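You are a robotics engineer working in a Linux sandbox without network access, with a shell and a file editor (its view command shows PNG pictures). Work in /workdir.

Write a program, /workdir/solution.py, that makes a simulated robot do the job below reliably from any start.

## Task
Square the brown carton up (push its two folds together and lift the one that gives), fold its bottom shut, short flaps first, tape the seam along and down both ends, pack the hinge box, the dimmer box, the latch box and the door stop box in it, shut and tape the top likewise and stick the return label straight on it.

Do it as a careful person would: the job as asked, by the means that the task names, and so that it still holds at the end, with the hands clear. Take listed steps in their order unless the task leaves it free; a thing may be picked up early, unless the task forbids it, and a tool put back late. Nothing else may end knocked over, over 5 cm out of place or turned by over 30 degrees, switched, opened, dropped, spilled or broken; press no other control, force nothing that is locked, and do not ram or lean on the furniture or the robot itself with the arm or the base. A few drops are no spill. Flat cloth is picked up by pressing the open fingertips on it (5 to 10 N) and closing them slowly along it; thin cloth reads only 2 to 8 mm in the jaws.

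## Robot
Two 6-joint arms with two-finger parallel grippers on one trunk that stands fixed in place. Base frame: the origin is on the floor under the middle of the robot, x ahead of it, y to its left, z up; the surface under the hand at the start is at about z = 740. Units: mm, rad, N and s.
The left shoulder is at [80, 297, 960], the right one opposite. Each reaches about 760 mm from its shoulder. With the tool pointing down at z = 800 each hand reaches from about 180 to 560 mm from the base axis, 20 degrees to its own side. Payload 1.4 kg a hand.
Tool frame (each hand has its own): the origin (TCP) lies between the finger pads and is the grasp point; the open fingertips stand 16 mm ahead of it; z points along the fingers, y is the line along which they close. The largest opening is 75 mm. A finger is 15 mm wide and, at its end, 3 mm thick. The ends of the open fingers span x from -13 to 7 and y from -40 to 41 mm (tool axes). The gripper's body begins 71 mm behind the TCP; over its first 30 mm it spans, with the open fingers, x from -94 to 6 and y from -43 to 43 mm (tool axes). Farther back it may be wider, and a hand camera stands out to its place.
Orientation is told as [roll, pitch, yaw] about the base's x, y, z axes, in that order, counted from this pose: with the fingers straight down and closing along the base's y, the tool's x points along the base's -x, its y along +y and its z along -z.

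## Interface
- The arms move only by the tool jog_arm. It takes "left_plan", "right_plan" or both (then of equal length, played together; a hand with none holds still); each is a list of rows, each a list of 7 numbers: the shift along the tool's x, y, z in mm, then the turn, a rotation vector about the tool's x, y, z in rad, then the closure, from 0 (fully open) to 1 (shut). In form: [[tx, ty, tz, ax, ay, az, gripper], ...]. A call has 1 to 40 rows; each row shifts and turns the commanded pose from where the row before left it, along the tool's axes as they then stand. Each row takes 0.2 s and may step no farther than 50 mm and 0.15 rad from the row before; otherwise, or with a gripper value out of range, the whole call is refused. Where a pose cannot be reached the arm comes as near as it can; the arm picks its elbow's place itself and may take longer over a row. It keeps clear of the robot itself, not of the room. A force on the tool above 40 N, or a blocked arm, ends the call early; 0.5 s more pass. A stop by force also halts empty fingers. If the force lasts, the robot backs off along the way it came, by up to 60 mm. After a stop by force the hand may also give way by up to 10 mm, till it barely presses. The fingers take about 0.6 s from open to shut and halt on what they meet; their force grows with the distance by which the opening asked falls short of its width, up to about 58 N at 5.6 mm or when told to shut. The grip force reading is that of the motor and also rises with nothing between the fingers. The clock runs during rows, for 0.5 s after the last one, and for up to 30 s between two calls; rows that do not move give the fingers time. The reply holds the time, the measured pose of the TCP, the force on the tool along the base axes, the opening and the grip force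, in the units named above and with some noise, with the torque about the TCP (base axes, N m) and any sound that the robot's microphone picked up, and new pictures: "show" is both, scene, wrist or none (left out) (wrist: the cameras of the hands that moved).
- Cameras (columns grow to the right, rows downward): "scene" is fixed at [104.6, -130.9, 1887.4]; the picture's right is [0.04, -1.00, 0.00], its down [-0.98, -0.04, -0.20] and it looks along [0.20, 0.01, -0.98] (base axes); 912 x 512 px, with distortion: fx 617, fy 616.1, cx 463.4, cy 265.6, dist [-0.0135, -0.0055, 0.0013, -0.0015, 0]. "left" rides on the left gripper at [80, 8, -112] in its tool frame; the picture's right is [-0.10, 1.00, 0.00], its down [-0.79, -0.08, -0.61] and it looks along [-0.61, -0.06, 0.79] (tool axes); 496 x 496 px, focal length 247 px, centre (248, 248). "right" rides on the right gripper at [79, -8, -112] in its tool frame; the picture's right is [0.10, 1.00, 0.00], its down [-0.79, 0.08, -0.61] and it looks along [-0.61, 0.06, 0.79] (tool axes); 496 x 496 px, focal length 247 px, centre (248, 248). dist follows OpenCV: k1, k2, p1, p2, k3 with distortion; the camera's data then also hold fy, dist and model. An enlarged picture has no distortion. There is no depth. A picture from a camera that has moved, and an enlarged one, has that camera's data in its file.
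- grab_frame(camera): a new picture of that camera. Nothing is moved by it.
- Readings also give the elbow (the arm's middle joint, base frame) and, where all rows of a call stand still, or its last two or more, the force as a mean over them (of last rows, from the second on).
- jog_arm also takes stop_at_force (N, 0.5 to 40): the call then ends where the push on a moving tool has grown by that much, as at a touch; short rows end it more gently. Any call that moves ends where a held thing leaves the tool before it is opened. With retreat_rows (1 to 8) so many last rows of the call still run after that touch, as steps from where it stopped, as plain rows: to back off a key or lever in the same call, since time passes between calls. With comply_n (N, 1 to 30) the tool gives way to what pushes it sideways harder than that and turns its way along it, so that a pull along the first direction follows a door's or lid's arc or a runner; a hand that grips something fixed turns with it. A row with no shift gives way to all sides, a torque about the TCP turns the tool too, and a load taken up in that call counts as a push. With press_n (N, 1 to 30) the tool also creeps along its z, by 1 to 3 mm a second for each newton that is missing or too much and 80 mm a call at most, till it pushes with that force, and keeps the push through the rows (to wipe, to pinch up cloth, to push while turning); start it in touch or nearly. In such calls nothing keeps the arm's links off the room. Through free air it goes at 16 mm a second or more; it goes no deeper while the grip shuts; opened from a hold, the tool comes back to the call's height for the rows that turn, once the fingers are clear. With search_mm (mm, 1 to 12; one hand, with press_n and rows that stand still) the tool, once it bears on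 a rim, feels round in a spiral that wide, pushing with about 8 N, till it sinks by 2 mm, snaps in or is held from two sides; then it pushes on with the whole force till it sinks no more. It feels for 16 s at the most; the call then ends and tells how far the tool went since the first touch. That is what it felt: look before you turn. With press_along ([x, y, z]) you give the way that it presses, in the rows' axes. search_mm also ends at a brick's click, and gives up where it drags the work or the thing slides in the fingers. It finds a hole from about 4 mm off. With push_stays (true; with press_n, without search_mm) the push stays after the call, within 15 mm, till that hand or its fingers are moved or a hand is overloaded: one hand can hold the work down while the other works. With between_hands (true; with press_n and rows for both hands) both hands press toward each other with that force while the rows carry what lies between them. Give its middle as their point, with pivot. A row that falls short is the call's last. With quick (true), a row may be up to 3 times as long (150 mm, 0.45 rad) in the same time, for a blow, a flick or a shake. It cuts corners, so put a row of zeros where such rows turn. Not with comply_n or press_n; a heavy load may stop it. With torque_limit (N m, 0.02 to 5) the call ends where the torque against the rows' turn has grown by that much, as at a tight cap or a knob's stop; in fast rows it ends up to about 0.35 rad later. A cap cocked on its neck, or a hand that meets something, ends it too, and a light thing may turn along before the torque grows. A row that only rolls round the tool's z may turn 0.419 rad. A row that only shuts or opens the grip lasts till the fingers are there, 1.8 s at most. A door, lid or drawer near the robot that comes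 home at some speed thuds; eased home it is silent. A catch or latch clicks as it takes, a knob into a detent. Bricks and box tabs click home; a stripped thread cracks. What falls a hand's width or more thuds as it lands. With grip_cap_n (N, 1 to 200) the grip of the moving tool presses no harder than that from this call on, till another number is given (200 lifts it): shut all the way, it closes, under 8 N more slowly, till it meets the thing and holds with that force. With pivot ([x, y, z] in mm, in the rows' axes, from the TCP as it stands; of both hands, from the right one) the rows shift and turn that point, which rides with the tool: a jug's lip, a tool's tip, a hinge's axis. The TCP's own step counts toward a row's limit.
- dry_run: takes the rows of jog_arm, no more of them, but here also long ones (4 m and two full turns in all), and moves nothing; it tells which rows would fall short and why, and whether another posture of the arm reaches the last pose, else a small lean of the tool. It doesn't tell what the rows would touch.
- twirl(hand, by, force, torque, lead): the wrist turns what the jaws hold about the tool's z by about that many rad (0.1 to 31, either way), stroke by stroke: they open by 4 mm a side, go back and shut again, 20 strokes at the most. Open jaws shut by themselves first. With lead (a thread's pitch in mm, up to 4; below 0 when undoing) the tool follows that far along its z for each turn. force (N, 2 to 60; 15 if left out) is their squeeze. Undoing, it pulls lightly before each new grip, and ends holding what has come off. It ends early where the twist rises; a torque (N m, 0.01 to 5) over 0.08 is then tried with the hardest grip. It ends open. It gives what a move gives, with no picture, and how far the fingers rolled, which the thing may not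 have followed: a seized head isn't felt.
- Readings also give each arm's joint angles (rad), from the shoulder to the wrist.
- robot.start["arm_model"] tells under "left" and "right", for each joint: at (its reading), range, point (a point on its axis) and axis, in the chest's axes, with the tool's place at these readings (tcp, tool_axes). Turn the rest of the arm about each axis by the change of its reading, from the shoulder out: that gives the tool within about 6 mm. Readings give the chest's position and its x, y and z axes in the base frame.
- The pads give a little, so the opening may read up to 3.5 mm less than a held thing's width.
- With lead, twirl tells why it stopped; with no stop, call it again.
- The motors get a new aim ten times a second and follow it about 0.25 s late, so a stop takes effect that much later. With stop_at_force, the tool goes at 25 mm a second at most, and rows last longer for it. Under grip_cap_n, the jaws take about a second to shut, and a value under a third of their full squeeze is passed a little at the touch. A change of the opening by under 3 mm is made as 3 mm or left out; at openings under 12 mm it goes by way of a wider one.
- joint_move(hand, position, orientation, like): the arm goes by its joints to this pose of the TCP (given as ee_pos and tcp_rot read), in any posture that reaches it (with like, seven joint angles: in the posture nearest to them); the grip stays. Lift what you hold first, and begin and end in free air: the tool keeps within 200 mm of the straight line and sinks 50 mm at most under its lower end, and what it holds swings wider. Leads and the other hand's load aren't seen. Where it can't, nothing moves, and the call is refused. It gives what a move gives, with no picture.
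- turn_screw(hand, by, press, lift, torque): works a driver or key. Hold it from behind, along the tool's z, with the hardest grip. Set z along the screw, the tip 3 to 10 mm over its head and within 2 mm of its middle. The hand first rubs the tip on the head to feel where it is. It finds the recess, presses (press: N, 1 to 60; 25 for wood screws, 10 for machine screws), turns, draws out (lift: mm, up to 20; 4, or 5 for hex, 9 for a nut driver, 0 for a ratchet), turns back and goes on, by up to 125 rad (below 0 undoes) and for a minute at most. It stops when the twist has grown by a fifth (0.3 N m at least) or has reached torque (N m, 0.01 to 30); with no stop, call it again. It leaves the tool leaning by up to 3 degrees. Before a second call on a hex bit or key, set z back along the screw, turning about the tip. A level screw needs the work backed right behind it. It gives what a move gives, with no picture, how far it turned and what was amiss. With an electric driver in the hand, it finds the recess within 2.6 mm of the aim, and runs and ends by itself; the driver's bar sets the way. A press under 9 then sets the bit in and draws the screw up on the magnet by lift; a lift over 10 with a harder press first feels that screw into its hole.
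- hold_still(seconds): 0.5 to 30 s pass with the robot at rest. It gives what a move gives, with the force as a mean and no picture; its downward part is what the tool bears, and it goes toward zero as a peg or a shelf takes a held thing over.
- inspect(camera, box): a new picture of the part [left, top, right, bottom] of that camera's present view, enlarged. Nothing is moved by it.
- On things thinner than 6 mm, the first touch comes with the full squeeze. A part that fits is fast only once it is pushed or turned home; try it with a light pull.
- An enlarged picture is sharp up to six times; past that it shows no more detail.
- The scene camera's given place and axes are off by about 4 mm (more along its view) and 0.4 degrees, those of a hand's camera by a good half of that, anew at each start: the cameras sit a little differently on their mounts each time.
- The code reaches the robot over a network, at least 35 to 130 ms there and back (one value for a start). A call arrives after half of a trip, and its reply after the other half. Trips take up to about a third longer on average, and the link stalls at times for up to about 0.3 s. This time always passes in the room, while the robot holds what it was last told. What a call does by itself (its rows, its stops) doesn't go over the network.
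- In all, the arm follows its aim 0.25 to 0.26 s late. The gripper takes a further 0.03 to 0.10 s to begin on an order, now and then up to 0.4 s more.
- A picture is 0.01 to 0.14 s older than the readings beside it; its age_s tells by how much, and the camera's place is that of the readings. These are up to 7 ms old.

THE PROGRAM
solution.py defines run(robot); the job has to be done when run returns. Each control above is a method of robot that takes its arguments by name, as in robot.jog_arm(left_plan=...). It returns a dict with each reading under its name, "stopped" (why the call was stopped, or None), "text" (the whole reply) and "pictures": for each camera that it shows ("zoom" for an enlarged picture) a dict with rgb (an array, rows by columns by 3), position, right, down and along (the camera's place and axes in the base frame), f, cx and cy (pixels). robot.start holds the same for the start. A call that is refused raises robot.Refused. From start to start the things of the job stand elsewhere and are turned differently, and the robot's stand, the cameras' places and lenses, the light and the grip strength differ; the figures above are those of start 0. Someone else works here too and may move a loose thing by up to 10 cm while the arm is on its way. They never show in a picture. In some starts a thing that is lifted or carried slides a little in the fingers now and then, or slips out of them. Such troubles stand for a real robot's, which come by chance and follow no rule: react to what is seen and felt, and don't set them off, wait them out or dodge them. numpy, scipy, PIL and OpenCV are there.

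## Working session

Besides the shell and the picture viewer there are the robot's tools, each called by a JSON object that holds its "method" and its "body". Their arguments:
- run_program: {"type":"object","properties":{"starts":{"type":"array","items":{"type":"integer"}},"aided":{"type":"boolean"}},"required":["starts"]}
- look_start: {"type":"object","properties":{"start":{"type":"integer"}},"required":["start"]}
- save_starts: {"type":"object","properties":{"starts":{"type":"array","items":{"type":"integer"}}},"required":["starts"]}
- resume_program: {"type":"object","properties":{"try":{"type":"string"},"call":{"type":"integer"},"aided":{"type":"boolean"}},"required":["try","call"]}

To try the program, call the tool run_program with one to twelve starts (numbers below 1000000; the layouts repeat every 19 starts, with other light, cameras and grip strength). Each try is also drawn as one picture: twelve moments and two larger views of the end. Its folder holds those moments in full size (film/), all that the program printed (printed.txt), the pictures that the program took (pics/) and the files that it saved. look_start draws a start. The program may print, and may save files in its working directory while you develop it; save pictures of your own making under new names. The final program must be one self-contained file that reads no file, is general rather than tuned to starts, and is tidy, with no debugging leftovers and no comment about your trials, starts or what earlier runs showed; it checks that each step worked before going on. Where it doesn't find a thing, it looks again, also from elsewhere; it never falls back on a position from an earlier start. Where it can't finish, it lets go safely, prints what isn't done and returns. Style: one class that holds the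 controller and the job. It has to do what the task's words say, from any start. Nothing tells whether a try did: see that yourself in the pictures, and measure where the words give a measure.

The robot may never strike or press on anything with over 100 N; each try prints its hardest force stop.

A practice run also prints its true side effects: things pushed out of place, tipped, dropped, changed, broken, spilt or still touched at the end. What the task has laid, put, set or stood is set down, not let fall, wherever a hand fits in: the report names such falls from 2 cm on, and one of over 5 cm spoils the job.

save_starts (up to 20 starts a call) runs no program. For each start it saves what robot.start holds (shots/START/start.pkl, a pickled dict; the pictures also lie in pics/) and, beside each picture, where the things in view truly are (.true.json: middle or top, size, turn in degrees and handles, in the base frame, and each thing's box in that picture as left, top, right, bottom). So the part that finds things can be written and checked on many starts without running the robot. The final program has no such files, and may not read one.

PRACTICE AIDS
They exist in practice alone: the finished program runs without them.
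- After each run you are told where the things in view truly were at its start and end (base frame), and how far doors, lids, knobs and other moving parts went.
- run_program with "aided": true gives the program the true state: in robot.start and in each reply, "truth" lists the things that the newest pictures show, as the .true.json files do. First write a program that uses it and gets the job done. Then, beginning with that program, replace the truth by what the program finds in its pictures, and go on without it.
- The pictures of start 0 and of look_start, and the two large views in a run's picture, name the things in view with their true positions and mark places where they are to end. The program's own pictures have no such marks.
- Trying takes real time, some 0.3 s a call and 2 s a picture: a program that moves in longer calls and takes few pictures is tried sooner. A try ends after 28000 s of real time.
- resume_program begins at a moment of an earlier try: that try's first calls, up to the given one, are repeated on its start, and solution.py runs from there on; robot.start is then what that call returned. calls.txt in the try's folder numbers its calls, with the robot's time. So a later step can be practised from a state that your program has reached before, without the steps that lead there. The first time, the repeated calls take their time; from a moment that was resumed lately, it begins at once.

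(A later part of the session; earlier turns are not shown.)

```bash
cd /workdir && cat src/30_squaring* src/40_turning* src/60_packing*
```

```text
    # ---- squaring up

    @staticmethod
    def fold_at(hand, square, lean=0.0, opening=0.0):
        """Where a hand's fingertip meets its fold, from the carton's spot."""
        if hand == "left":
            return vec(0, 116, 13)
        depth = max(9.0, opening * sin(lean))
        inward = depth * min(sin(lean) / cos(lean), cos(square) / sin(square))
        return vec(0, inward - 117 - 170 * cos(square) - 3.5 * sin(square), 7 + 170 * sin(square) - depth)

    def on_fold(self, hand, spot, square, along, pitch, lean, opening, shift=(0, 0, 0), force=(0, 0, 0)):
        """Shut fingertips behind their fold, or open ones astride it: one on the wall, one on the roof."""
        lean = max(lean, square - 50) if hand == "left" else lean
        point = spot(self.fold_at(hand, square, lean, opening) + (along, 0, 0) + shift)
        R = spot.R @ rx(-SIDE[hand] * lean) @ ry(-pitch) @ DOWN
        self.point[hand] = vec(7, SIDE[hand] * (opening / 2 or -3), 16)
        return Pose(point - R @ self.point[hand], R).pushing(spot.R @ vec(force), point)

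    def opening_spots(self):
        """Where the carton is opened (out from under the trunk) and where it slides to as its right fold rises."""
        spot = self.carton.spot
        begin = spot + (max(0.0, 352 + 120 * abs(sin(spot.yaw())) - spot.p[0]), 0, 0)
        slides = np.linspace(max(0.0, begin.p[1] - 40), 0, 8)
        around = self.blocks("table", "carton", *BOXES)
        return begin, self.best((begin @ Pose((0, -slide, 0)) for slide in slides),
                                lambda end, _: distance(Block(end + 20 * UP, (272, 247, 16)).balls(), around), 30)[0]

    def reach_folds(self, stages, opening):
        """Bring the hands before the folds, in styles that have room at some (spot, squareness) stages. Gives their trim."""
        def way(hand, *style):
            ready = self.on_fold(hand, self.carton.spot, self.carton.square, *style, (0, 9, -5) if hand == "left" else (0, -9 - opening / 3, 2 + opening / 8))
            poses = [self.on_fold(hand, spot, min(square, 100) if hand == "left" else square, *style) for spot, square in stages]
            return [ready + 70 * UP, ready] + poses + [poses[-1] + stages[-1][0].R @ vec(0, 14, 8)]

        def styles(along, blocks):
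            options = {"left": product([along], (25, 10, 40, 0, -15), (28, 20), [0]),
                       "right": product([along], (35, 22, 48, 8), (24, 30, 18) if opening else (4, 10, -4), [opening])}
            return {h: self.best(options[h], lambda o, beat: self.rate(h, way(h, *o), blocks, o[-1], beat=beat), 7) for h in HANDS}

        def plan(*without):
            return self.best((styles(along, self.blocks("table", "carton", *without)) for along in (0, -18, 18, -30, 34)),
                             lambda found, _: min(found[h][1] for h in HANDS), 7)

        found, room = plan(*BOXES)
        if plan()[1] < min(4, room):
            self.zone += [Block(pose @ Pose((-40, 0, -40)), (100, 80, 110)) for pose in way("left", *found["left"][0])]
            self.make_room()
        found, room = plan()
        self.note("styles", str(found))
        self.need(room > -8, "there is no room at the carton's folds")
        self.style = {h: found[h][0] for h in HANDS}
        self.put_carton(self.approach_carton(**{h: (way(h, *self.style[h])[0], self.style[h][-1]) for h in HANDS}))
        trim = self.settle(**{h: way(h, *self.style[h])[1] for h in HANDS})
        self.move(left=self.aim("left") - 9 * UP, right=self.aim("right") - (2 + opening / 8) * UP, speed=35)
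        return trim

    def squeeze(self, spot, square, force, down=0):
        """The hands pushing the folds together. The left one may be down on the table, where it would jam if it slid."""
        toward = unit(self.fold_at("left", square) - self.fold_at("right", square))
        return {"left": self.on_fold("left", spot, square, *self.style["left"], (0, 0, -15 * down), (0, -force * toward[1], -down)),
                "right": self.on_fold("right", spot, square, *self.style["right"], force=force * toward - ramp(square, 70, 90) * 2 * UP)}

    def span(self):
        return norm(self.at("left")(self.point["left"]) - self.at("right")(self.point["right"]))

    def push_folds(self, trim, *steps):
        for spot, square, *forces in steps:
            self.move(**{h: goal + trim[h] for h, goal in self.squeeze(spot, square, *forces).items()}, speed=35, rest=2)
            self.note("press", square, forces, self.span())
            self.need(self.span() > norm(self.fold_at("left", square) - self.fold_at("right", square)) - 30, "a finger slipped off its fold")

    def raise_fold(self, spot, square, moment, down=0):
        lever = 240 * 170 * sin(square) / norm(self.fold_at("left", square) - self.fold_at("right", square))
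        self.firm(**self.squeeze(spot, square, min(16.0, moment / lever), down), cap=4, speed=30,
                  free={"right": spot.R[:, 1]} if square < 35 else {"right": UP} if square > 80 else {})
        self.note("open", square, self.span())
        self.on_track("left", "right", within=50 if square < 35 else 30)  # the hands jump as the creases give

    def break_open(self):
        """Push the flat carton's two folds together, lift the right one till the creases have yielded, and let it spring back."""
        first, begin = self.carton.square, self.opening_spots()[0]
        trim = self.reach_folds([(self.carton.spot, first), (begin, first), (begin, 50), (begin, 91)], 0)
        spot, begin = self.carton.spot, self.opening_spots()[0]
        self.guesses = [self.carton.moved(begin, square) for square in (2, 20)]
        self.push_folds(trim, (spot, first, 0, 1), (spot, first, 8, 1))
        flat = self.span()
        self.push_folds(trim, (spot, first + 2, 8), *[(begin, first + up, force) for up, force in ((2, 8), (8, 8), (8, 15), (11, 20))])
        for square in np.linspace(first + 16, 31, 3):
            self.raise_fold(begin, square, 520)
        gave = self.span() < flat - 6
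        for square in (38, 46, 55, 64, 73, 82, 91) * bool(gave):
            self.raise_fold(begin, square, np.interp(square, (46, 73), (520, 380)))
        self.ease()
        back = [self.squeeze(begin, *step) for step in (((75, 1.5), (60, 1, 0.6), (30, 0, 0.6)) if gave else ((10, 7), (2, 5, 0.6), (2, 0, 0.6)))]
        self.move(**{h: [step[h] for step in back] + [back[-1][h] + begin.R @ vec(0, 9 * SIDE[h], up) for up in (5, 70)] for h in HANDS}, speed=50)
        self.carton = self.carton.moved(begin, 28 if gave else 2)
        self.need(gave, "the folds did not give")

    def bend_over(self):
        """Push the opened carton up and on past square, so that it springs back to nearly square."""
        def slid(square):
            return begin.toward(end, ramp(square, max(first + 4, 55), 95))

        def press(square, down=0.0, up=0.0):
            return self.on_fold("right", end, square, *self.style["right"], (0, 0, up), (0, 0.2 * down, -down))

        first, begin, end = self.carton.square, self.carton.spot, self.opening_spots()[1]
        trim = self.reach_folds([(slid(square), square) for square in (first, 70, 100, 138)], FORK)
        first, begin = self.carton.square, self.carton.spot
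        self.guesses = [self.carton.moved(slid(square + 45), square) for square in (28, 45)] + [self.carton]
        self.push_folds(trim, (begin, first, 0, 1), (begin, first, 1.5, 1))
        for square in np.linspace(first, 100, 9)[1:]:
            self.raise_fold(slid(square), square, 380 * ramp(square, first - 10, first + 35), ramp(square, 54, 36))
        self.ease("left")
        self.go("left", [self.aim("left").ahead(0) + end.R @ vec(0, *step) for step in ((14, 8), (30, 40))])
        self.carton = self.carton.moved(end, 104)
        self.watch("left", self.carton.pose.p)
        self.ease()
        for square, down in ((108, 4), (116, 3), (124, 2), (131, 1.5), (136, 2), (137, 3)):
            self.firm(right=press(square, down), cap=2.5, rest=2 * (square > 136))
            self.note("bend", square)
        self.ease()
        self.go("right", [press(a, 0.6) for a in range(130, 81, -8)] + [press(76, 0, 8)], speed=60)
        self.go("right", self.raised("right", 45), speed=80)
        self.carton = self.carton.moved(end, 78)

    # ---- turning the carton

    def stand_up(self, spot, height):
        """Take the lying carton by the near flap of its roof and rock it over its far edge onto its far end."""
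        carton = self.carton
        foot = vec(-Carton.HALF[0], 0, -height)
        reach = vec(Carton.WIDTH * (sin(carton.square) - 0.5), 0, Carton.LONG + 68) - foot
        poise = np.degrees(np.arctan2(reach[2], reach[0]))
        start = Pose(carton.flap(2)(0, 0, 68), carton.spot.R)
        end = spot @ Pose((foot[0], -Carton.WIDTH / 2 * cos(carton.square), 0))

        def pose(turn, roll, dip, steep, tilt):
            rise = ry(tilt - 90) @ reach
            place = start.toward(end @ Pose((max(rise[0], 0), 0, 0)), np.clip((tilt - 15) / (poise - 15), 0, 1))
            R = place.R @ ry(np.clip(tilt + 8, dip, steep)) @ pointing(turn, 0, roll)
            bearing = np.interp(tilt, (poise - 22, poise - 10, poise - 3, poise + 2, 80, 90), (0, -11, -11, 8, 8, 0))
            return Pose(np.r_[place.p[:2], TABLE + rise[2] - bearing if tilt else start.p[2]], R).ahead(-7)

        def way(*option):
            return [pose(*option, 0).ahead(-45)] + [pose(*option, t) for t in (0, 25, 42, poise, 75, 90)]

        hand, loose = "right", max(poise + 6, 58)
        options = [(turn, roll, dip, steep) for dip, steep, turn, roll in product((24, 30, 36), (60, 52), (0, 15, -15, 30), (90, -90))]
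        option = self.choose(hand, way, options, self.blocks("carton"), 34, enough=8, least=-4, what="standing the carton up")
        self.approach_carton(**{hand: (way(*option)[0], 40)})
        standing = Carton(spot, height, carton.square, carton.upper, carton.lower)
        self.guesses = [standing]
        self.go(hand, pose(*option, 0), speed=60, rest=1)
        self.pinch(hand)
        self.go(hand, [pose(*option, t) for t in np.linspace(5, loose, 12)], speed=80)
        self.note("poised")
        self.go(hand, [pose(*option, t) for t in np.linspace(loose, 80, 4)], speed=70, grip=1 - 15 / 75)
        self.go(hand, [pose(*option, t) for t in (85, 90)], speed=50, grip=1 - 24 / 75, rest=2)
        self.go(hand, [pose(*option, 90), pose(*option[:3], 48, 90).ahead(-20) + 28 * UP], speed=60, grip=0.4)
        self.carton, self.guesses = standing, [carton]

    def topple(self, spot):
        """Lift the carton by its near upper corners between two fingertips, so that it swings over, and lay it on its far wall."""
        point = vec(-62, 0, 27)
        reach = point - (Carton.HALF[0], 0, -Carton.ON_FLAPS)
        arc = [spot @ Pose(ry(tilt) @ reach - (Carton.ON_FLAPS, 0, 0)) for tilt in (50, 58, 66, 74, 81, 87, 90)]
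        first = self.carton.pose @ Pose(point)
        high = Pose(np.r_[first.p[:2], arc[0].p[2] + 10], first.R)

        def goal(hand, cant, lean, axle, gap=0.0, force=0.0, weight=0.0):
            side = SIDE[hand]
            R = axle.R @ rx(-side * cant) @ ry(-lean) @ DOWN
            self.point[hand] = vec(np.clip(lean, -7, 7), side * 37.5, 16)
            touch = axle(0, side * (Carton.HALF[1] + gap), 0)
            return Pose(touch - R @ self.point[hand], R).pushing(axle.R @ vec(0, -side * force, weight / 2), touch)

        def style(hand, leans, *places):
            return vec(self.choose(hand, lambda *o: [goal(hand, *o, *place) for place in places], product((42, 52), leans),
                                   self.blocks("carton"), 75, enough=10, what="the carton's ends"))

        styles = {h: (style(h, (25, 10, 40, -10, 55, 70), (first + 45 * UP, 15), (first,), (high,)),
                      style(h, (25, 10, -10), (arc[0] + 10 * UP,), (arc[-1],))) for h in HANDS}

        def both(t, *place):
            return {h: goal(h, *(1 - t) * styles[h][0] + t * styles[h][1], *place) for h in HANDS}

        self.approach_carton(**{h: (pose, 75) for h, pose in both(0, first + 45 * UP, 15).items()})
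        lying = Carton(spot, None, 90, self.carton.lower[[0, 1, 3, 2]], self.carton.upper[[0, 1, 3, 2]])
        self.guesses = [lying, lying.moved(spot.toward(self.carton.spot, 0.7))]
        self.settle(within=1.5, **both(0, first, 10))
        for force in (0, 4, 9):
            self.firm(**both(0, first, -1, force), free={"left": first.R[:, 1]}, cap=4)
            self.note("clamp", force)
        self.on_track("left", "right")
        for t, axle in ([(0, first.toward(high, t)) for t in (0.2, 0.45, 0.7, 1)]
                        + [(t, high.toward(arc[0] + 10 * UP, t)) for t in np.linspace(0, 1, 7)[1:]] + [(1, axle) for axle in arc]):
            weight = np.interp(axle.p[2], (arc[0].p[2] - 5, high.p[2]), (1.3, 2.5))
            self.firm(**both(t, axle, -1, 9, weight), free={"left": axle.R[:, 1]}, cap=4)
            self.note("topple", axle.p[2])
            self.on_track("left", "right", within=25)
        self.ease()
        self.move(**{h: [both(1, arc[-1], 18)[h], both(1, arc[-1] + 50 * UP, 18)[h]] for h in HANDS}, speed=60)
        self.carton, self.guesses = lying, [self.carton]

    # ---- the boxes

    def grasps(self, name, tilts=(-32, -40, -25), shifts=(0, -8, 8), leans=(0,)):
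        """Poses of the tool across a box, from its spot: by default those with which the hand fits into the carton."""
        length, _, height = self.shape[name].looks[0].size
        return [Pose(R=rz(turn)) @ Pose((shift, 0, max(20.5, height - 10) + abs(lean) / 4), rx(lean) @ pointing(0, 90 + tilt))
                for lean, shift, tilt, turn in product(leans, shifts, tilts, (0, 180)) if abs(shift) < length / 2 - 13]

    def best_grasp(self, name, spot, grasps):
        blocks, opening = self.blocks("table", name), self.shape[name].width + 14
        return self.best(grasps, lambda grasp, beat: self.rate("left", [spot @ grasp + up * UP for up in (0, 30, 65)], blocks, opening,
                                                               beat=max(beat, -3)), 5)

    def rake(self, name):
        """Draw a box that is out of reach nearer, with the fingertips over its far edge."""
        box = self.things[name][0]
        outward = unit((box.pose.p - SHOULDER) * (1, 1, 0))
        across = box.pose.R[:, 1] * np.sign(box.pose.R[:, 1] @ outward)
        edge = box.pose.p + across * box.size[1] / 2 + UP * box.size[2] / 2

        def way(over, dip, roll):
            R = pointing(heading(outward + across), dip, roll)
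            hook = Pose(edge + R[:, 2] * (over - 16) + UP * 6 / cos(dip), R)
            return [hook + 25 * UP, hook, hook - 100 * unit(outward + across)]

        above, hook, drawn = way(*self.choose("left", way, product((16, 10), (55, 45, 38, 32), (0, 45, -45, 90, -90)), self.blocks(name), 0,
                                              touching=30, enough=4, what="the " + name))
        self.travel("left", above, 0)
        self.go("left", [hook, hook.pushing(-2 * UP), drawn.pushing(-2 * UP - outward), drawn + 40 * UP], speed=45)
        self.put(name, self.spots[name] + (drawn.p - hook.p))

    def shift_box(self, name):
        """Move a box out of the carton's way, to a place from where it can be packed."""
        grasp, room = self.best_grasp(name, self.spots[name],
                                      self.grasps(name, (-15, -30, 0, -42, 15, -52, 30), (0, 12, -12, 21, -21, 28, -28), (0, 14, -14)))
        if room < 1:
            return self.rake(name)
        balls, blocks, packing = self.shape[name].balls, self.blocks("table", name) + self.zone, self.grasps(name, shifts=(0,))

        def rating(place, beat):
            worst = min((distance(placed(place, balls), blocks) - 20) / 3, self.on_table(place.p) - 30)
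            for grasps in ([grasp], packing):
                if worst > max(beat, 0):
                    worst = min(worst, self.best_grasp(name, place, grasps)[1])
            return worst

        turn = heading(grasp.R[:, 1]) - 90
        places = [Pose(SHOULDER + rz(azimuth) @ vec(radius, 0, 0), rz(azimuth - turn + skew)) for skew, radius, azimuth in
                  product((0, 40, -40, 80, -80), (380, 350, 410, 320, 440, 290, 470, 500, 530), sorted(range(-20, 61, 4), key=lambda a: abs(a - 15)))]
        place, room = self.best(places, rating, 5)
        self.note("shift", name, place.p, place.yaw(), room)
        self.need(room > 0, "there is no free place for the %s" % name)
        if self.take("left", name, grasp):
            self.set_down("left", place)
            self.find(name)

    def in_carton(self, point):
        carton = self.carton
        return bool(carton and carton.height == Carton.ON_BOTTOM and (abs(carton.pose.inv()(point)) < Carton.HALF)[:2].all())

    def far_end(self):
        """The end of the carton away from the left shoulder: only there has the hand room to set a box down."""
        return -np.sign(self.carton.spot.inv()(SHOULDER)[1])

    def way_in(self):
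        """The way of the held box down between the flaps, to a corner at the far end."""
        name, carton, end, hold = self.carried["left"], self.carton, self.far_end(), self.hold["left"]
        length, width, _ = self.shape[name].looks[0].size
        blocks = carton.blocks()[:8] + self.blocks("table", "carton")

        def way(pitch, inner, gap, lean, side):
            R = ry(-side * lean) @ rx(end * pitch) @ rz(90 + 90 * end - heading(hold.R[:, 1]))
            place = Pose((side * (width / 2 + gap), end * (length / 2 + inner), 2 * Carton.BOARD + (width * sin(lean) + length * abs(sin(pitch))) / 2), R)
            return [carton.spot @ (place + (-side * inward, 0, up)) for inward, up in ((20, 200), (14, 130), (2, 50), (0, 14), (0, 0))]

        def rating(option, beat):
            places = way(*option)[::-1]
            room = distance(placed(places[0], self.shape[name].balls), blocks) - 7
            return room if room <= beat else min(room, self.rate("left", [p @ hold for p in places], blocks, width + 3, beat=beat))

        option, room = self.best(product((0, 7, -7, 14, -14), (8, 13, 4), (12, 17, 7, 2), (6, 11, 0), (1, -1)), rating, 5)
        self.note("way", name, option, room)
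        self.need(room > -7, "there is no room for the %s in the carton" % name)
        return way(*option)

    def loose(self):
        """The boxes that are not packed, the nearest first."""
        return sorted((name for name in BOXES if not self.in_carton(self.spots[name].p)), key=lambda name: norm(self.spots[name].p - SHOULDER))

    def packed(self):
        return [name for name in BOXES if name not in self.loose()]

    def put_carton(self, carton):
        """Note where the carton is, with the boxes in it."""
        for name in self.packed():
            self.put(name, carton.spot @ self.carton.spot.inv() @ self.spots[name])
        self.carton = carton

    def look_in(self):
        """See from above how the boxes lie in the carton."""
        def over(dip):
            return [self.carton.spot @ tip_at((-10, 0, 220), pointing(90 * self.far_end(), dip))]

        self.travel("left", *over(*self.choose("left", over, product((85, 78, 70, 60)), self.blocks(), 75, enough=3, what="a look")), 75)
        views = self.views_of(self.carton.pose.p, 260)
        self.find_carton(views)
        for name in self.packed():
            if not self.search(name, views, self.spots[name].p, 0):
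                with suppress(Failed):  # a box that is seen nowhere else lies hidden behind a wall
                    self.find(name)

    def turn_carton(self, spot):
        self.take_ends(spot, ["left"])
        self.let_go("left")
        self.look_in()

    def pack_next(self):
        """Take the next step of packing: two boxes go in at one end, then the carton is turned for the other two."""
        self.find_carton()
        if sum(self.carton.spot.inv()(self.spots[name].p)[1] * self.far_end() > 0 for name in self.packed()) > 1:
            return self.turn_carton(self.pack_spots[int(self.far_end() < 0)])
        for name in self.loose():
            grasp, room = self.best_grasp(name, self.spots[name], self.grasps(name))
            if room > 0:
                if self.take("left", name, grasp):
                    self.set_down("left")
                    self.look_in()
                return
        self.shift_box(self.loose()[0])
```

```bash
cd /workdir && cat src/10_motion* src/12_planning*
```

```text
class Job:
    """The controller of the two arms and the packing job."""

    def __init__(self, robot):
        self.robot = robot
        self.last = robot.start
        self.offset = {h: np.zeros(6) for h in HANDS}
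        self.lens_error = {c: Pose() for c in HANDS + ("scene",)}
        self.scene = View("scene", robot.start["pictures"]["scene"])
        self.lens = {h: View(h, robot.start["pictures"][h]) for h in HANDS}
        self.mount = {h: self.read(h).inv() @ self.lens[h].told for h in HANDS}
        self.sent = {h: self.read(h) for h in HANDS}
        self.goal = dict(self.sent)
        self.load = {h: None for h in HANDS}
        self.grip = {h: 0.0 for h in HANDS}
        self.held = {h: None for h in HANDS}
        self.carried = {h: None for h in HANDS}
        self.hold, self.adrift = {}, set()
        self.extra = {h: np.zeros(3) for h in HANDS}
        self.point = {h: vec(0, 0, 16) for h in HANDS}
        self.things, self.spots, self.shape, self.grey, self.homes = {}, {}, {}, {}, {}
        self.carton, self.guesses, self.seen_at = None, [], None

    def call(self, control, **arguments):
        try:
            return getattr(self.robot, control)(**arguments)
        except self.robot.Refused as refusal:
            raise Failed("the robot refused a call (%s)" % refusal)

    # ---- poses: "read" is what the motors tell, all others are corrected by the joint offsets

    def read(self, hand):
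        return Pose(self.last[hand + "_ee_pos"], Rotation.from_euler("xyz", self.last[hand + "_tcp_rot"]).as_matrix() @ DOWN)

    def corrected(self, hand, pose):
        return forward(hand, inverse(hand, pose)[0] + self.offset[hand])

    def at(self, hand):
        return self.corrected(hand, self.read(hand))

    def aim(self, hand):
        return self.goal[hand]

    def give(self, hand, pose):
        """How far the soft joints yield to the pose's push and to the weight in the hand."""
        push = pose.push
        if self.load[hand] is not None:
            weight, middle = self.load[hand]
            push = pose.pushing((0, 0, weight), pose(middle)).push
        return jacobian(hand, inverse(hand, pose)[0]).T @ push / STIFFNESS if push.any() else np.zeros(6)

    def spring(self, hand, point):
        """The arm's stiffness (N/mm, a matrix) at a point that rides with the tool."""
        pose = self.aim(hand).ahead(0)
        J = vec([pose.pushing(f, point).push for f in np.eye(3)]) @ jacobian(hand, inverse(hand, pose)[0])
        return np.linalg.inv(1000 * (J / STIFFNESS) @ J.T + 0.3 * np.eye(3))

    def room(self, hand, pose):
        """Least distance to a joint limit (degrees) or to the end of the reach (mm)."""
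        q, room = inverse(hand, pose)
        q = q - self.offset[hand]
        return min(room + 3 * (room > 3), np.degrees(np.minimum(q - LIMITS[:, 0], LIMITS[:, 1] - q)).min())

    def force(self, hand):
        return vec(self.last[hand + "_force"])

    def width(self, hand):
        return float(self.last[hand + "_grip_width"])

    # ---- motion

    def command(self, hand, pose):
        """What the motors must be told for the hand to come to a pose."""
        q = inverse(hand, pose)[0] - self.offset[hand] + self.give(hand, pose)
        return forward(hand, np.clip(q, LIMITS[:, 0] + 0.005, LIMITS[:, 1] - 0.005))

    def regain(self, hand):
        """After a stop, the pose that the rows count from is only roughly known. A move by the joints sets it anew."""
        goal = self.at(hand)
        pose = self.command(hand, goal)
        with suppress(Failed):
            self.last = self.call("joint_move", hand=hand, position=pose.p.tolist(), like=list(self.last[hand + "_joint angles"]),
                                  orientation=Rotation.from_matrix(pose.R @ DOWN).as_euler("xyz").tolist())
            self.sent[hand], self.goal[hand] = pose, goal
            self.adrift.discard(hand)

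    def row(self, hand, pose, closure):
        """The row that leads from the pose last sent to this one."""
        self.goal[hand], self.grip[hand] = pose, closure
        step = self.sent[hand].inv() @ self.command(hand, pose)
        shift, turn = step.p, log(step.R)
        scale = 1 / max(1.0, norm(shift) / 49.5, norm(turn) / 0.149)
        self.sent[hand] = self.sent[hand] @ Pose(shift * scale, rot(turn * scale))
        return [round(float(v), 6) for v in np.r_[shift * scale, turn * scale, closure]]

    def play(self, plans, **options):
        """Play lists of (pose, closure), one a row. Returns False if the motion was stopped or fell short."""
        count, first = max(len(plan) for plan in plans.values()), 0
        while first < count:
            rows, passed = {hand: [] for hand in plans}, {hand: [] for hand in plans}
            for (hand, plan), i in product(plans.items(), range(first, min(count, first + 40))):
                rows[hand].append(self.row(hand, *plan[min(i, len(plan) - 1)]))
                passed[hand].append((self.sent[hand], self.goal[hand]))
            before = {hand: self.read(hand) for hand in HANDS}
            self.last = self.call("jog_arm", **{hand + "_plan": rows[hand] for hand in plans}, **options)
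            short = dict(re.findall(r"(left|right) hand out of reach[^:]*: row (\d+)", self.last["text"]))
            if not self.last["stopped"] and not short:
                first += 40
                continue
            stopped, self.adrift = self.last["stopped"] or "", set(HANDS)
            pressing = {h: self.goal[h] for h in HANDS if h not in plans and self.goal[h].push.any()}
            for hand in HANDS:
                if stopped or hand in short:
                    self.sent[hand], self.goal[hand] = self.read(hand) if hand in plans else before[hand], self.at(hand)
                elif hand in plans:
                    self.sent[hand], self.goal[hand] = passed[hand][int(short[OTHER[hand]]) - 1]
            self.need(not stopped or "held thing left" in stopped, "a hand met too much resistance")
            if stopped and pressing:
                self.move(**pressing)
            slip = re.search(r"row (\d+).*held thing left", stopped)
            if not slip or any(self.held[hand] is not None for hand in plans):
                return False
            first += max(1, int(slip[1]))  # card that yields between the fingers is no lost load
        return True

    def move(self, left=None, right=None, speed=150.0, spin=35.0, grip=None, rest=0, joints=False, **options):
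        """Move through poses on straight lines (or by the joints), at mm/s and degrees/s."""
        ways = {h: w if isinstance(w, list) else [w] for h, w in (("left", left), ("right", right)) if w is not None}
        now = {h: self.aim(h) for h in ways}
        closure = {h: self.grip[h] if grip is None else grip.get(h, self.grip[h]) if isinstance(grip, dict) else grip for h in ways}
        plans = {h: [] for h in ways}
        for i in range(max(len(w) for w in ways.values())):
            goal = {h: w[min(i, len(w) - 1)] for h, w in ways.items()}
            seconds = 0.0
            for h in ways:
                probe = [self.between(h, now[h], goal[h], t, joints) for t in np.linspace(0, 1, 7 if joints else 2)]
                seconds = max(seconds, norm(goal[h].push[:3] - now[h].push[:3]) / 10)
                for a, b in zip(probe, probe[1:]):
                    part = max(norm(b.p - a.p) / speed, np.degrees(norm(log(a.R.T @ b.R))) / spin)
                    seconds = max(seconds, part * (len(probe) - 1))
            count = max(1, int(np.ceil(seconds / 0.2 - 0.05)))
            for h in ways:
                plans[h] += [(self.between(h, now[h], goal[h], k / count, joints), closure[h]) for k in range(1, count + 1)]
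            now = goal
        return self.play({h: plan + plan[-1:] * rest for h, plan in plans.items()}, **options)

    @staticmethod
    def between(hand, a, b, t, joints):
        if not joints:
            return a.toward(b, t)
        pose = forward(hand, (1 - t) * inverse(hand, a)[0] + t * inverse(hand, b)[0])
        return Pose(pose.p, pose.R, a.push + t * (b.push - a.push))

    def go(self, hand, way, **options):
        return self.move(**{hand: way}, **options)

    def jaws(self, hand, opening, rest=3, **options):
        """Set the opening in mm."""
        return self.go(hand, self.aim(hand), grip=float(np.clip(1 - opening / 75, 0, 1)), rest=rest, **options)

    def settle(self, within=0.8, tries=3, **goals):
        """Move to poses in free air, and take out what the joints' friction leaves over."""
        sent = dict(goals)
        self.move(**sent, speed=60, rest=1)
        for _ in range(tries):
            misses = {h: goals[h].p - self.at(h).p for h in goals}
            if max(norm(m) for m in misses.values()) < within:
                break
            sent = {h: sent[h] + 0.8 * np.clip(misses[h], -8, 8) for h in goals}
            self.move(**sent, speed=60, rest=1)
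        return {h: sent[h].p - goals[h].p for h in goals}

    def firm(self, cap=7.0, free=None, **options):
        """One short move in contact. What it falls short by adds to the push of the next, which makes the arms stiff.
        Along a hand's free direction the push stays as given."""
        goals = {h: options.pop(h) for h in HANDS if h in options}
        pushed = {h: g.pushing(self.extra[h], g(self.point[h])) for h, g in goals.items()}
        done = self.move(**pushed, **{"speed": 60, **options})
        for hand, goal in goals.items():
            point = goal(self.point[hand])
            keep = np.eye(3) - (np.outer(free[hand], free[hand]) if free and hand in free else 0)
            more = keep @ self.spring(hand, point) @ keep @ (point - self.at(hand)(self.point[hand]))
            extra = self.extra[hand] + 0.6 * more
            self.extra[hand] = extra * min(1.0, cap / (norm(extra) + 1e-6))
        return done

    def resting(self, hand):
        """The hand's goal, shifted sideways to where its fingertips have come to rest."""
        aim = self.aim(hand).ahead(0)
        return aim + (self.at(hand)(0, 0, 16) - aim(0, 0, 16)) * (1, 1, 0)

    def ease(self, *hands):
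        for hand in hands or HANDS:
            self.extra[hand] = np.zeros(3)

    @staticmethod
    def need(condition, trouble):
        if not condition:
            raise Failed(trouble)

    def miss(self, hand):
        """From where the hand's working point should be to where it is."""
        return self.at(hand)(self.point[hand]) - self.aim(hand)(self.point[hand])

    def on_track(self, *hands, within=18.0):
        for hand in hands:
            self.need(norm(self.miss(hand)) < within, "the %s hand was held back" % hand)
    # ---- keeping clear of things

    def blocks(self, *without):
        found = {"table": [Block(Pose((0, 0, TABLE - 50)), (4000, 4000, 100))],
                 "trunk": [Block(Pose((-20, 0, 885)), (360, 820, 30)), Block(Pose((-50, 0, 1400)), (70, 70, 1000))],
                 "carton": self.carton.blocks() if self.carton else [], **self.things}
        return [block for name, blocks in found.items() if name not in without for block in blocks]

    def balls(self, hand, pose=None, opening=None):
        q = pose if isinstance(pose, np.ndarray) else inverse(hand, pose or self.aim(hand))[0]
        if opening is None:
            opening = max(self.width(hand), 75 * (1 - self.grip[hand]))
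        return arm_balls(hand, q, opening, self.held[hand])

    def rate(self, hand, way, blocks, opening=None, other=None, touching=0, enough=15.0, beat=-999.0):
        """The least of joint room (degrees) and clearance (mm) along a way. Blocks may be given pose by pose."""
        worst = enough
        for pose in way:
            worst = min(worst, self.room(hand, pose))
            if worst <= beat:
                return worst
        for i, pose in enumerate(way):
            balls = self.balls(hand, pose, opening)
            if touching:
                balls = balls[norm(balls[:, :3] - pose(0, 0, 16)) > touching]
            worst = min(worst, distance(balls, blocks[i] if isinstance(blocks[0], list) else blocks),
                        999 if other is None else ball_distance(balls, other) - 18)
            if worst <= beat:
                break
        return worst

    def choose(self, hand, make, options, blocks, opening=None, other=None, touching=0, enough=15.0, least=0.0, what="the work"):
        """The first of the options whose way is rated high enough, or else the best."""
        option, rating = self.best(options, lambda o, beat: self.rate(hand, make(*o), blocks, opening, other, touching, enough, beat), enough)
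        self.need(rating >= least, "the %s hand has no room for %s" % (hand, what))
        return option

    def raised(self, hand, up, pose=None):
        """The hand's pose with the fingertips higher up, pitched outward as far as the reach asks."""
        pose = pose or self.aim(hand)
        across = unit(np.cross(pose.p - (60, 300 * SIDE[hand], 0), UP))
        poses = (tip_at(pose(0, 0, 16) + up * UP, rot(across * np.radians(pitch)) @ pose.R) for pitch in range(0, 46, 3))
        return self.best(poses, lambda p, _: self.room(hand, p), 5)[0]

    def route(self, hand, goal, blocks, opening=None):
        """Joint angles to pass through on a free way to the goal (two random trees, then short cuts)."""
        other = self.balls(OTHER[hand])
        ends = [inverse(hand, pose)[0] for pose in (self.aim(hand), goal)]
        low, high = LIMITS[:, 0] + self.offset[hand] + 0.04, LIMITS[:, 1] + self.offset[hand] - 0.04

        def gap(balls):
            return min(distance(balls, blocks), ball_distance(balls, other) - 18)

        end_balls = [self.balls(hand, q, opening) for q in ends]
        end_gaps = [gap(balls) - 2 for balls in end_balls]

        def free(a, b):
            t = 0.0
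            while t < 1:
                balls = self.balls(hand, a + t * (b - a), opening)
                needed = min([20.0] + [g + 0.1 * norm(balls - e).max() for g, e in zip(end_gaps, end_balls)])
                spare = gap(balls) - needed
                if spare < 0:
                    return False
                t += (0.8 * spare + 6) / (100 * norm(self.balls(hand, a + (t + 0.01) * (b - a), opening) - balls).max() + 1e-6)
            return True

        if free(*ends):
            return ends[1:]
        random = np.random.default_rng(0)
        trees = [[[q]] for q in ends]
        for attempt in range(1500):
            own, far = trees[attempt % 2], trees[1 - attempt % 2]
            wish = ends[0] + random.uniform(0, 1, 6) * (ends[1] - ends[0]) + random.normal(0, 0.3 + attempt / 2000, 6)
            branch = min(own, key=lambda b: norm(b[-1] - wish))
            step = np.clip(wish, low, high) - branch[-1]
            q = branch[-1] + step * min(1.0, random.uniform(0.1, 0.9) / norm(step))
            if not free(q, branch[-1]):
                continue
            own.append(branch + [q])
            meeting = min(far, key=lambda b: norm(b[-1] - q))
            if free(q, meeting[-1]):
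                path = (own[-1] + meeting[::-1])[::1 - 2 * (attempt % 2)]
                for _ in range(40):
                    i, j = sorted(random.choice(len(path) - 1, 2, replace=False))
                    a, b = [path[k] + random.uniform() * (path[k + 1] - path[k]) for k in (i, j)]
                    if free(a, b):
                        path = path[:i + 1] + [a, b] + path[j + 1:]
                corners = [0]
                while corners[-1] < len(path) - 1:
                    i = corners[-1]
                    corners.append(next(j for j in range(len(path) - 1, i, -1) if j == i + 1 or free(path[i], path[j])))
                return [path[i] for i in corners[1:]]
        raise Failed("no free way for the %s arm" % hand)

    def travel(self, hand, goal, opening=None, blocks=None, speed=220.0):
        """Bring a hand to a pose through free air, around what stands in the way."""
        if goal.off(self.aim(hand), 100) < 0.5 and (opening is None or abs(1 - opening / 75 - self.grip[hand]) < 0.01):
            return
        if hand in self.adrift:
            self.regain(hand)
        widest = None if opening is None else max(opening, self.width(hand))
        way = [forward(hand, q) for q in self.route(hand, goal, self.blocks() if blocks is None else blocks, widest)]
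        if not self.go(hand, [pose for pose in way for _ in range(2)], joints=True, speed=speed, spin=40,
                       grip=None if opening is None else 1 - opening / 75):
            raise Failed("the %s arm was stopped on its way" % hand)

    def travel_both(self, **goals):
        """Bring hands to their (pose, opening), in an order in which neither is in the other's way."""
        gaps = {h: ball_distance(self.balls(h, *goals[h]), self.balls(OTHER[h])) for h in goals}
        first = max(goals, key=gaps.get)
        if gaps[first] < 35:
            self.watch(OTHER[first], self.carton.pose.p)
        for hand in sorted(goals, key=gaps.get, reverse=True):
            self.travel(hand, *goals[hand])

    def approach_carton(self, **goals):
        """Bring hands to their (pose, opening) at the carton, and see that it is still where it was. Gives it as seen from there."""
        self.travel_both(**goals)
        was = self.carton
        self.need(self.find_carton() < 14, "the carton was moved")
        seen = self.carton
        self.put_carton(was)
        self.travel_both(**goals)
        return seen

    def watch(self, hand, point, turn=0, facing=None):
        """Take a hand out of the way, with its camera turned to a point: from the side that a wall is facing, or else so
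        that the scene camera sees the point too."""
        side, eye = SIDE[hand], self.scene.pose.p
        sight = [Block(Pose(point + t * (eye - point), axes(eye - point, x=(1, 0, 0))), (330 * (1 - t), 330 * (1 - t), 150)) for t in (0.1, 0.25, 0.4, 0.55)]
        blocks, other = self.blocks(), self.balls(OTHER[hand])

        def pose(height, azimuth, radius, roll):
            wrist = vec(60, 300 * side, height) + rz(side * (azimuth + turn)) @ vec(radius, 0, 0)
            aim = unit(point - wrist)
            return Pose(wrist, pointing(heading(aim), -np.degrees(np.arcsin(aim[2])), side * roll)) @ Pose((44, 0, 166))

        def rating(goal, beat):
            if self.rate(hand, [goal], blocks, 75, other, enough=40, beat=5) <= 5 or distance(self.balls(hand, goal, 75), blocks) < 30:
                return -900.0
            return distance(self.balls(hand, goal, 75), sight) if facing is None else unit((goal @ self.mount[hand]).p - point) @ facing - 0.45

        places = ((1170, 1110), (5, 25, -15, 50), (250, 320, 200)) if facing is None else ((1100, 1030), (0, 12), (300, 450, 520, 550))
        goal, _ = self.best((pose(*o) for o in product(*places, (0, 45, -45))), rating, 0)
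        if norm(goal.p - self.aim(hand).p) > 25:
            self.travel(hand, goal, 75)
```

```bash
cd /workdir && cat src/20_calibration* src/50_taping*
```

```text
    # ---- cameras and self-calibration

    def place_view(self, view):
        """Give a view the corrected place of its camera."""
        if view.name == "scene":
            view.pose = view.told @ self.lens_error["scene"]
        else:
            tool = self.corrected(view.name, view.told @ self.mount[view.name].inv())
            view.pose = tool @ self.mount[view.name] @ self.lens_error[view.name]
        return view

    def look(self, camera, box=None):
        if box is None:
            picture = self.call("grab_frame", camera=camera)["pictures"][camera]
        else:
            picture = self.call("inspect", camera=camera, box=[int(v) for v in box])["pictures"]["zoom"]
        view = self.place_view(View(camera, picture))
        view.hands = {h: (self.read(h), self.width(h)) for h in HANDS}
        if camera != "scene":
            view.strain += norm(self.aim(camera).push[:3]) / 5
        return view

    @staticmethod
    def features(view):
        """SIFT features of a picture and of slanted copies of it, so that far-apart views match."""
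        gray = cv2.cvtColor(view.rgb, cv2.COLOR_RGB2GRAY)
        mask = np.full(gray.shape, 255, np.uint8)
        if view.name != "scene":
            outline = [(240, 200), (258, 200), (330, 315), (405, 340), (405, 420), (355, 496), (140, 496), (90, 420),
                       (90, 340), (168, 315)]
            cv2.fillPoly(mask, [np.int32(outline * view.size / 496)], 0)
        sift = cv2.SIFT_create(nfeatures=900 if view.name != "scene" else 2000, contrastThreshold=0.015)
        places, marks = [np.zeros((0, 2))], [np.zeros((0, 128), np.float32)]
        for squeeze, angle in ((1, 0), (1.8, 0), (1.8, 45), (1.8, 90), (1.8, 135)):
            M = 1.3 * np.diag([1 / squeeze, 1]) @ rz(angle)[:2, :2]
            corners = vec([(0, 0), (1, 0), (0, 1), (1, 1)]) * view.size @ M.T
            warp, size = np.c_[M, -corners.min(0)], tuple(int(v) for v in np.ptp(corners, axis=0))
            keys, marked = sift.detectAndCompute(cv2.warpAffine(gray, warp, size, flags=cv2.INTER_CUBIC),
                                                 cv2.erode(cv2.warpAffine(mask, warp, size), np.ones((9, 9))))
            if keys:
                places.append((vec([k.pt for k in keys]) - 0.25 - warp[:, 2]) @ np.linalg.inv(M).T + 0.5)
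                marks.append(np.sqrt(marked / marked.sum(1, keepdims=True)))
        return np.vstack(places), np.vstack(marks)

    def match_views(self, views):
        """Pairs of rays that meet in one point: both views' numbers and both rays."""
        found = [self.features(v) for v in views]
        pairs = []
        for i, (places_i, marks_i) in enumerate(found):
            for j, (places_j, marks_j) in enumerate(found[:i]):
                if views[i].name == views[j].name == "scene" or min(len(places_i), len(places_j)) < 20:
                    continue
                likeness = marks_i @ marks_j.T
                best = likeness.argmax(1)
                top = likeness[np.arange(len(best)), best]
                keep = np.flatnonzero((top > 0.88) & (top >= likeness.max(0)[best]))
                elsewhere = np.abs(places_j[None] - places_j[best[keep]][:, None]).max(2) > 5
                second = np.where(elsewhere, likeness[keep], 0).max(1)
                keep = keep[1 - top[keep] < 0.56 * (1 - second)]
                if len(keep) >= 8:
                    pairs.append(np.c_[np.tile([i, j], (len(keep), 1)), views[i].rays(places_i[keep]),
                                       views[j].rays(places_j[best[keep]])])
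        if not pairs:
            raise Failed("the cameras see nothing in common")
        pairs = np.vstack(pairs)
        return pairs[:, 0].astype(int), pairs[:, 1].astype(int), pairs[:, 2:5], pairs[:, 5:8]

    def calibrate(self, views):
        """Find the joint offsets and camera mounts with which the rays of matched features meet."""
        first, second, rays_a, rays_b = self.match_views(views)
        n = len(views)
        lens = np.r_[[0.005] * 3, [2.0] * 3]
        arm = np.r_[np.radians([1.5, 0.6, 0.6, 2.5, 2.5, 3.0]), lens]
        play = np.r_[[0.0015] * 3, [0.5] * 3]
        spread = np.r_[arm, arm, [0.007] * 3, [4.0] * 3,
                       np.ravel([play * (0.02 if v.name == "scene" else 1) for v in views])]

        def cameras(x):
            for k, hand in enumerate(HANDS):
                self.offset[hand] = x[12 * k:12 * k + 6].copy()
            for name, k in (("left", 6), ("right", 18), ("scene", 24)):
                self.lens_error[name] = Pose(x[k + 3:k + 6], rot(x[k:k + 3]))
            return [self.place_view(v).pose for v in views]

        x = np.zeros(len(spread))
        for scale in [0.06] * 3 + [0.025] * 3 + [0.01] * 4 + [0.004] * 4 + [0.002] * 6:
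            chain = np.c_[np.zeros((6 * n, 30)), np.eye(6 * n)]
            moved = [cameras(x + np.eye(len(x))[k] * spread * 0.01) for k in range(30)]
            poses = cameras(x)
            for k in range(30):
                chain[:, k] = np.ravel([np.r_[log(b.R @ a.R.T), b.p - a.p] for a, b in zip(poses, moved[k])]) / (0.01 * spread[k])
            own = x[30:].reshape(n, 6)
            R = vec([rot(d[:3]) @ pose.R for d, pose in zip(own, poses)])
            P = vec([pose.p for pose in poses]) + own[:, 3:]
            a, b = np.einsum("nij,nj->ni", R[first], rays_a), np.einsum("nij,nj->ni", R[second], rays_b)
            length = norm(P[second] - P[first])[:, None]
            t = (P[second] - P[first]) / length
            normal = np.cross(a, b)
            miss = (normal * t).sum(1)
            lever = np.hypot(norm(np.cross(b, t)), norm(np.cross(t, a))) + 1e-6
            weight = (lever > 0.2) / (1 + (miss / lever / scale) ** 2) / (lever * scale * 2)
            slide = (normal - t * miss[:, None]) / length
            values = np.c_[np.cross(a, np.cross(b, t)), -slide, np.cross(b, np.cross(t, a)), slide] * weight[:, None]
            columns = np.c_[6 * first[:, None] + np.arange(6), 6 * second[:, None] + np.arange(6)]
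            J = sparse.csr_matrix((values.ravel(), (np.repeat(np.arange(len(miss)), 12), columns.ravel())),
                                  shape=(len(miss), 6 * n))
            x -= np.linalg.solve(chain.T @ (J.T @ J).toarray() @ chain + np.diag(spread ** -2.0),
                                 chain.T @ (J.T @ (miss * weight)) + x / spread ** 2)
        cameras(x)
        self.goal = {h: self.corrected(h, self.sent[h]) for h in HANDS}
        good = np.abs(miss / lever) < 0.003
        return good.sum(), good.mean()

    def survey(self):
        """Look over the table from several postures with both hands, and calibrate on those pictures."""
        postures = [((230, 430, 1030), (0, -25, 0)), ((400, 400, 940), (-55, -35, 10)), ((330, 170, 1060), (25, -35, -20)),
                    ((400, 150, 910), (65, -5, 0)), ((210, 190, 960), (-25, -25, 25)), ((340, 330, 1010), (15, -10, -30)),
                    ((250, 500, 990), (-20, -10, 0))]
        views = []
        self.move(**{h: Pose(np.maximum(self.aim(h).p, (-999, -999, 980)), self.aim(h).R) for h in HANDS}, grip=1.0)
        for (x, y, z), (yaw, pitch, roll) in postures:
            goals = {h: Pose((x, s * y, z), rz(s * yaw) @ rx(s * roll) @ ry(pitch) @ DOWN) for h, s in SIDE.items()}
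            self.move(**goals, joints=True, speed=220, spin=40, rest=2)
            views += [self.look(h) for h in HANDS]
        views.append(self.look("scene"))
        count, share = self.calibrate(views)
        self.place_view(self.scene)
        if count < 500 or share < 0.4:
            raise Failed("the cameras could not be calibrated")
        return views


    # ---- the tape gun

    def gun_room(self, grasp, *spots):
        """How much room the right hand has to grip the gun on these spots."""
        blocks = [self.blocks("gun") + Gun.blocks(spot @ Gun.LYING)[1:] for spot in spots for _ in range(2)]
        return self.rate("right", [spot @ grasp + up * UP for spot in spots for up in (0, 65)], blocks, 55, self.balls("left"), 30)

    def move_gun(self, spot):
        def step():
            if not self.carried["right"]:
                grasp, room = self.best(Gun.GRASPS, lambda grasp, _: self.gun_room(grasp, self.spots["gun"], spot), 0)
                self.note("grasp", Gun.GRASPS.index(grasp), room)
                self.need(room > -20, "the tape gun is out of reach")
                if not self.take("right", "gun", grasp):
                    return
            self.set_down("right", spot)
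            self.find("gun")

        self.repeat(step, lambda: self.spots["gun"].off(spot, 120) < 28 and not self.carried["right"], "moving the tape gun", ["right"])

    def gun_rest(self):
        """A place where the gun lies turned so that the hand can grip it both ways round."""
        blocks = self.blocks("table", "gun") + self.zone[3:]

        def rating(spot, beat):
            place = spot @ Gun.LYING
            worst = min(self.on_table(spot.p) - 30, self.on_table(place.p), *[distance(placed(place + up * UP, Gun.BALLS), blocks) - 6 for up in (0, 45)])
            way = [spot @ grasp + up * UP for grasp in (Gun.BACKHAND, Gun.FOREHAND) for up in (0, 75)] if worst > beat else []
            return min(worst, self.rate("right", way, blocks, 55, beat=beat))

        places = [spot_at(x, y, yaw) for x, y, yaw in
                  sorted(product(range(220, 640, 20), range(-620, -150, 20), range(-110, 131, 10)), key=lambda o: np.hypot(o[0] - 350, o[1] + 300))]
        place, room = self.best(places, rating, 14)
        self.note("rest", place.p, place.yaw(), room)
        self.need(room > 0, "there is no room to turn the tape gun")
        return place

    def plan_stroke(self, carton, hold, blocks):
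        """The gun's tilt down the last wall, the left hand's pose that steadies the carton meanwhile, and their rating."""
        hold = Gun.LYING.inv() @ hold
        kept, self.held["right"] = self.held["right"], placed(hold.inv(), Gun.BALLS)
        found = []
        for tilt in (52, 46, 60, 70):
            way = [carton @ Pose((0, y, z), Gun.upright(t)) @ hold for y, z, t in ((-150, 10, 5), (-135, 70, 5), (142, 70, tilt), (142, 12, tilt))]
            other = np.vstack([self.balls("right", pose, 20) for pose in way[2:]])
            poses = (tip_at(carton(66, y, Carton.HALF[2] + 3), pointing(bearing, dip, roll))
                     for dip, roll, y, bearing in product((48, 36, 26), (0, -45, -90), (20, 70, -30), (-85, -100, -70)))
            steady, rating = self.best(poses, lambda p, beat: self.rate("left", [p], blocks, 0, other, beat=beat), 15)
            found.append((tilt, steady, min(rating, self.rate("right", way, blocks, 20))))
            if found[-1][2] >= 15:
                break
        self.held["right"] = kept
        return max(found, key=lambda plan: plan[2])

    def find_seam(self):
        """Measure the shut carton, and set it true by the dark line between its flaps."""
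        views = self.views_of(self.carton.pose.p, 260)
        self.find_carton(views)
        lines = vec([[(x, y, self.carton.height + Carton.HALF[2]) for y in range(-110, 111, 4)] for x in (-5, 0, 5)])

        def turned(x, turn):
            return self.carton.spot @ Pose((x + 94 * sin(turn), 0, 0), rz(turn))

        def darkness(change, _):
            pixels, seen = views[0].sees(turned(*change)(lines))
            shade = np.log(views[0].sample(pixels, views[0].rgb).mean(2) + 8.0)
            return np.mean(seen.all(0) * np.clip(shade[::2].min(0) - shade[1], 0, 0.5))

        (x, turn), dark = self.best(product(range(-14, 15), np.arange(-7, 7.5, 0.5)), darkness, 1)
        self.note("seam", x, turn, 100 * dark)
        if dark > 0.06:
            self.put_carton(self.carton.moved(turned(x / 3, turn)))

    def gun_on(self, carton, y, z, tilt):
        """The right hand's pose that holds the gun upright with its roller on the seam's plane."""
        return carton @ Pose((0, y, z), Gun.upright(tilt)) @ Gun.LYING.inv() @ self.hold["right"]

    def fetch_gun(self):
        """Lift the gun clear of the things round it and bring it, upright, to the carton's right end."""
        if self.gun_room(Gun.BACKHAND, self.spots["gun"]) < -3:
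            self.move_gun(self.rest)
        if self.take("right", "gun", Gun.BACKHAND):
            self.find_seam()
            self.need(self.go("right", self.raised("right", 90)), "the gun slipped out")
            self.travel("right", self.gun_on(self.carton.pose, -156, 20, 5))
            self.find_held("right")

    def tape(self):
        """Draw the gun up the right end, along the seam and down the left end, while the left hand holds the carton."""
        carton = self.carton.pose
        holder = [self.resting("left"), 18.0]
        last_tilt, steady, _ = self.plan_stroke(carton, self.hold["right"], self.blocks("carton"))
        wall, top = Carton.HALF[1] + Gun.ROLLER - 4, Carton.HALF[2] + Gun.ROLLER

        def roll(y, z, tilt, ahead=0.0, up=0.0, free=None):
            force, self.point["right"] = carton.R @ vec(0, ahead, up), self.hold["right"].inv()(Gun.LYING.p)
            hold = holder[0].pushing(-holder[1] * UP - force * (0.5, 0.5, 0), holder[0](0, 0, 16))
            self.need(self.firm(right=self.gun_on(carton, y, z, tilt).pushing(force, carton(0, y, z)), left=hold, cap=6,
                                free={"left": UP, **({"right": carton.R[:, free]} if free else {})}), "the tape gun was stopped")
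            reached = carton.inv()(self.at("right")(self.point["right"]))
            self.note("roll", y, z, reached)
            self.need(norm(reached - (0, max(y, reached[1]), z)) < 34, "the tape gun was held back")
            return reached

        def along_wall(end, tilt, first, *heights):
            """If no tape is heard to run, the roller is off the seam's line, and it is tried a little to either side."""
            nonlocal carton
            for turn in (0, 4, -8):
                carton = carton @ Pose((-end * 94 * sin(turn), 0, 0), rz(turn))
                steps, heard = [(gap, first, force) for gap, force in ((9, 0), (5, 0), (1, 2), (0, 5), (0, 6.5))], ""
                for gap, z, force in steps + [(0, z, 6) for z in heights]:
                    roll(end * (wall + gap), z, tilt, -end * force, -0.8 * end * (z != first), force and 1)
                    heard += self.last["text"]
                if re.search(r"heard:.*\brip", heard):
                    return
                self.note("silent", turn)
                roll(end * (wall + 9), heights[-1], tilt)
            raise Failed("the tape did not stick")

        roll(-wall - 18, 6, 5)
        along_wall(-1, 5, 6, 15, 24, 33, 39)
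        for z, force in ((42, 5), (43, 1.5), (54, 0.5), (66, 0)):
            roll(-wall, z, 5, force, 1, force and 1)
        any(roll(3 - wall, top + 6, 5, 0, 1)[2] > top + 2 for _ in range(4))
        roll(13 - wall, top + 5, 10)
        for n in range(8):  # the roller may stick at the edge and then jump ahead
            passed = roll(-113, top + 2, 15, 0.4 * n)[1]
            if passed > -117:
                break
        for y, force in ((-113, 3), (-112, 7), (-98, 7), (-80, 7), (-60, 7), (-40, 7), (-20, 7), (0, 7)):
            passed = roll(np.clip(passed - 15, y, 0), top, 15, 0.1 * force, -force, 2)[1]
        self.ease("left")
        self.go("left", [holder[0], holder[0] + 35 * UP], speed=60)
        self.travel("left", steady + 30 * UP, 0)
        self.go("left", [steady, steady.pushing(-16 * UP, steady(0, 0, 16))], speed=60)
        holder[:] = self.resting("left"), 16.0
        for y in (0, 20, 40, 60, 80, 97, 108, 113):
            roll(y, top, np.interp(y, (0, 97), (20, last_tilt)), 0.7, -7, 2)
        roll(114, top + 2, last_tilt)
        roll(wall + 5, top + 3, last_tilt)
        for gap in (12, 18, 24, 30):  # till roller and blade come clear of the edge
            roll(wall + gap, top - 8, last_tilt)
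            if roll(wall + gap, 37, last_tilt)[2] < 41:
                break
        along_wall(1, last_tilt, 38, 31, 23, 15, 8)
        roll(wall + 6, 8, 30, -3, 0, 1)  # the blade comes onto the tape
        roll(wall + 20, 25, 40)
        self.ease()
        self.move(left=[steady, steady + 35 * UP], right=self.gun_on(carton, wall + 20, 90, 40), speed=80)
        self.point["right"] = vec(0, 0, 16)

    def taped(self):
        """Whether the flaps lie shut, with tape all along the seam and down both ends."""
        if self.see_carton().upper.min() < 85:
            return False
        carton, (_, wall, top) = self.carton.pose, Carton.HALF
        strips = [(UP, [(0, y, top) for y in range(-110, 111, 20)])] + [
            (carton.R[:, 1] * end, [(0, end * wall, z) for z in (42, 34, 26, 20)]) for end in (1, -1)]
        for hand, (facing, strip) in zip(HANDS, strips[1:]):
            self.watch(hand, carton(strip[0]), facing=facing)
        views, bare = self.screened(self.views_of(carton.p, 200)), 0
        for facing, strip in strips:
            points, contrasts = carton(vec(strip)[:, None] + np.outer((-48, 48, -8, 8), (1, 0, 0))), [np.full(len(strip), np.nan)]
            for view, error in product(views, (-5, 0, 5)):
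                shades = np.log(view.sample(view.project(points + error * facing), cv2.blur(view.rgb, (3, 3))) + 8.0)
                shades[~view.sees(points)[1] | (unit(view.pose.p - points) @ facing < 0.35)] = np.nan
                contrasts.append(np.fmax(*np.fmin.reduce(norm(shades[:, 2:, None] - shades[:, None, :2]), 2).T))
            self.note("tint", np.fmax.reduce(contrasts) * 100)
            bare += np.sum(np.fmax.reduce(contrasts) < 0.1)
        return bare < 2

    def seal(self):
        """Shut the upper flaps and tape them."""
        try:
            self.press_shut()
            self.repeat(self.fetch_gun, lambda: self.carried["right"], "fetching the tape gun", ["right"])
            self.tape()
        except Failed:
            self.carton, self.guesses = self.carton.sprung(), [self.carton] * int(self.carton.upper.min() > 85)
            raise
        self.guesses = [self.carton.sprung()]
        self.move_gun(self.rest)
```

{"method": "look_start", "body": {"start": 18}}

```text
time: 0.0
left_ee_pos: [316.4, 348.1, 959.6]
left_tcp_rot: [0.012, -0.002, 0.003]
left_force: [0.6, -0.4, -0.5]
left_ft_torque: [0.01, 0.02, 0.01]
left_grip_width: 74.9
left_grasp_force: 0.1
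left_joint angles: [-0.152, 0.122, 0.0, 1.775, 1.241, 1.583, -0.148]
left_elbow: [112.1, 307.9, 1222.2]
right_ee_pos: [306.6, -299.8, 959.7]
right_tcp_rot: [0.004, 0.0, 0.0]
right_force: [-1.0, 0.1, 0.4]
right_ft_torque: [0.0, 0.0, -0.01]
right_grip_width: 74.9
right_grasp_force: 0.2
right_joint angles: [-0.002, 0.075, 0.0, 1.829, 1.239, 1.567, -0.002]
right_elbow: [100.2, -300.0, 1223.1]
chest position: [0.1, 0.0, 960.0]
chest axes: [[1.0, 0.0, 0.0], [0.0, 1.0, 0.0], [0.0, 0.0, 1.0]]
pictures: runs/093_start18/pics/000_scene.png, runs/093_start18/pics/000_right.png, runs/093_start18/pics/000_left.png
```

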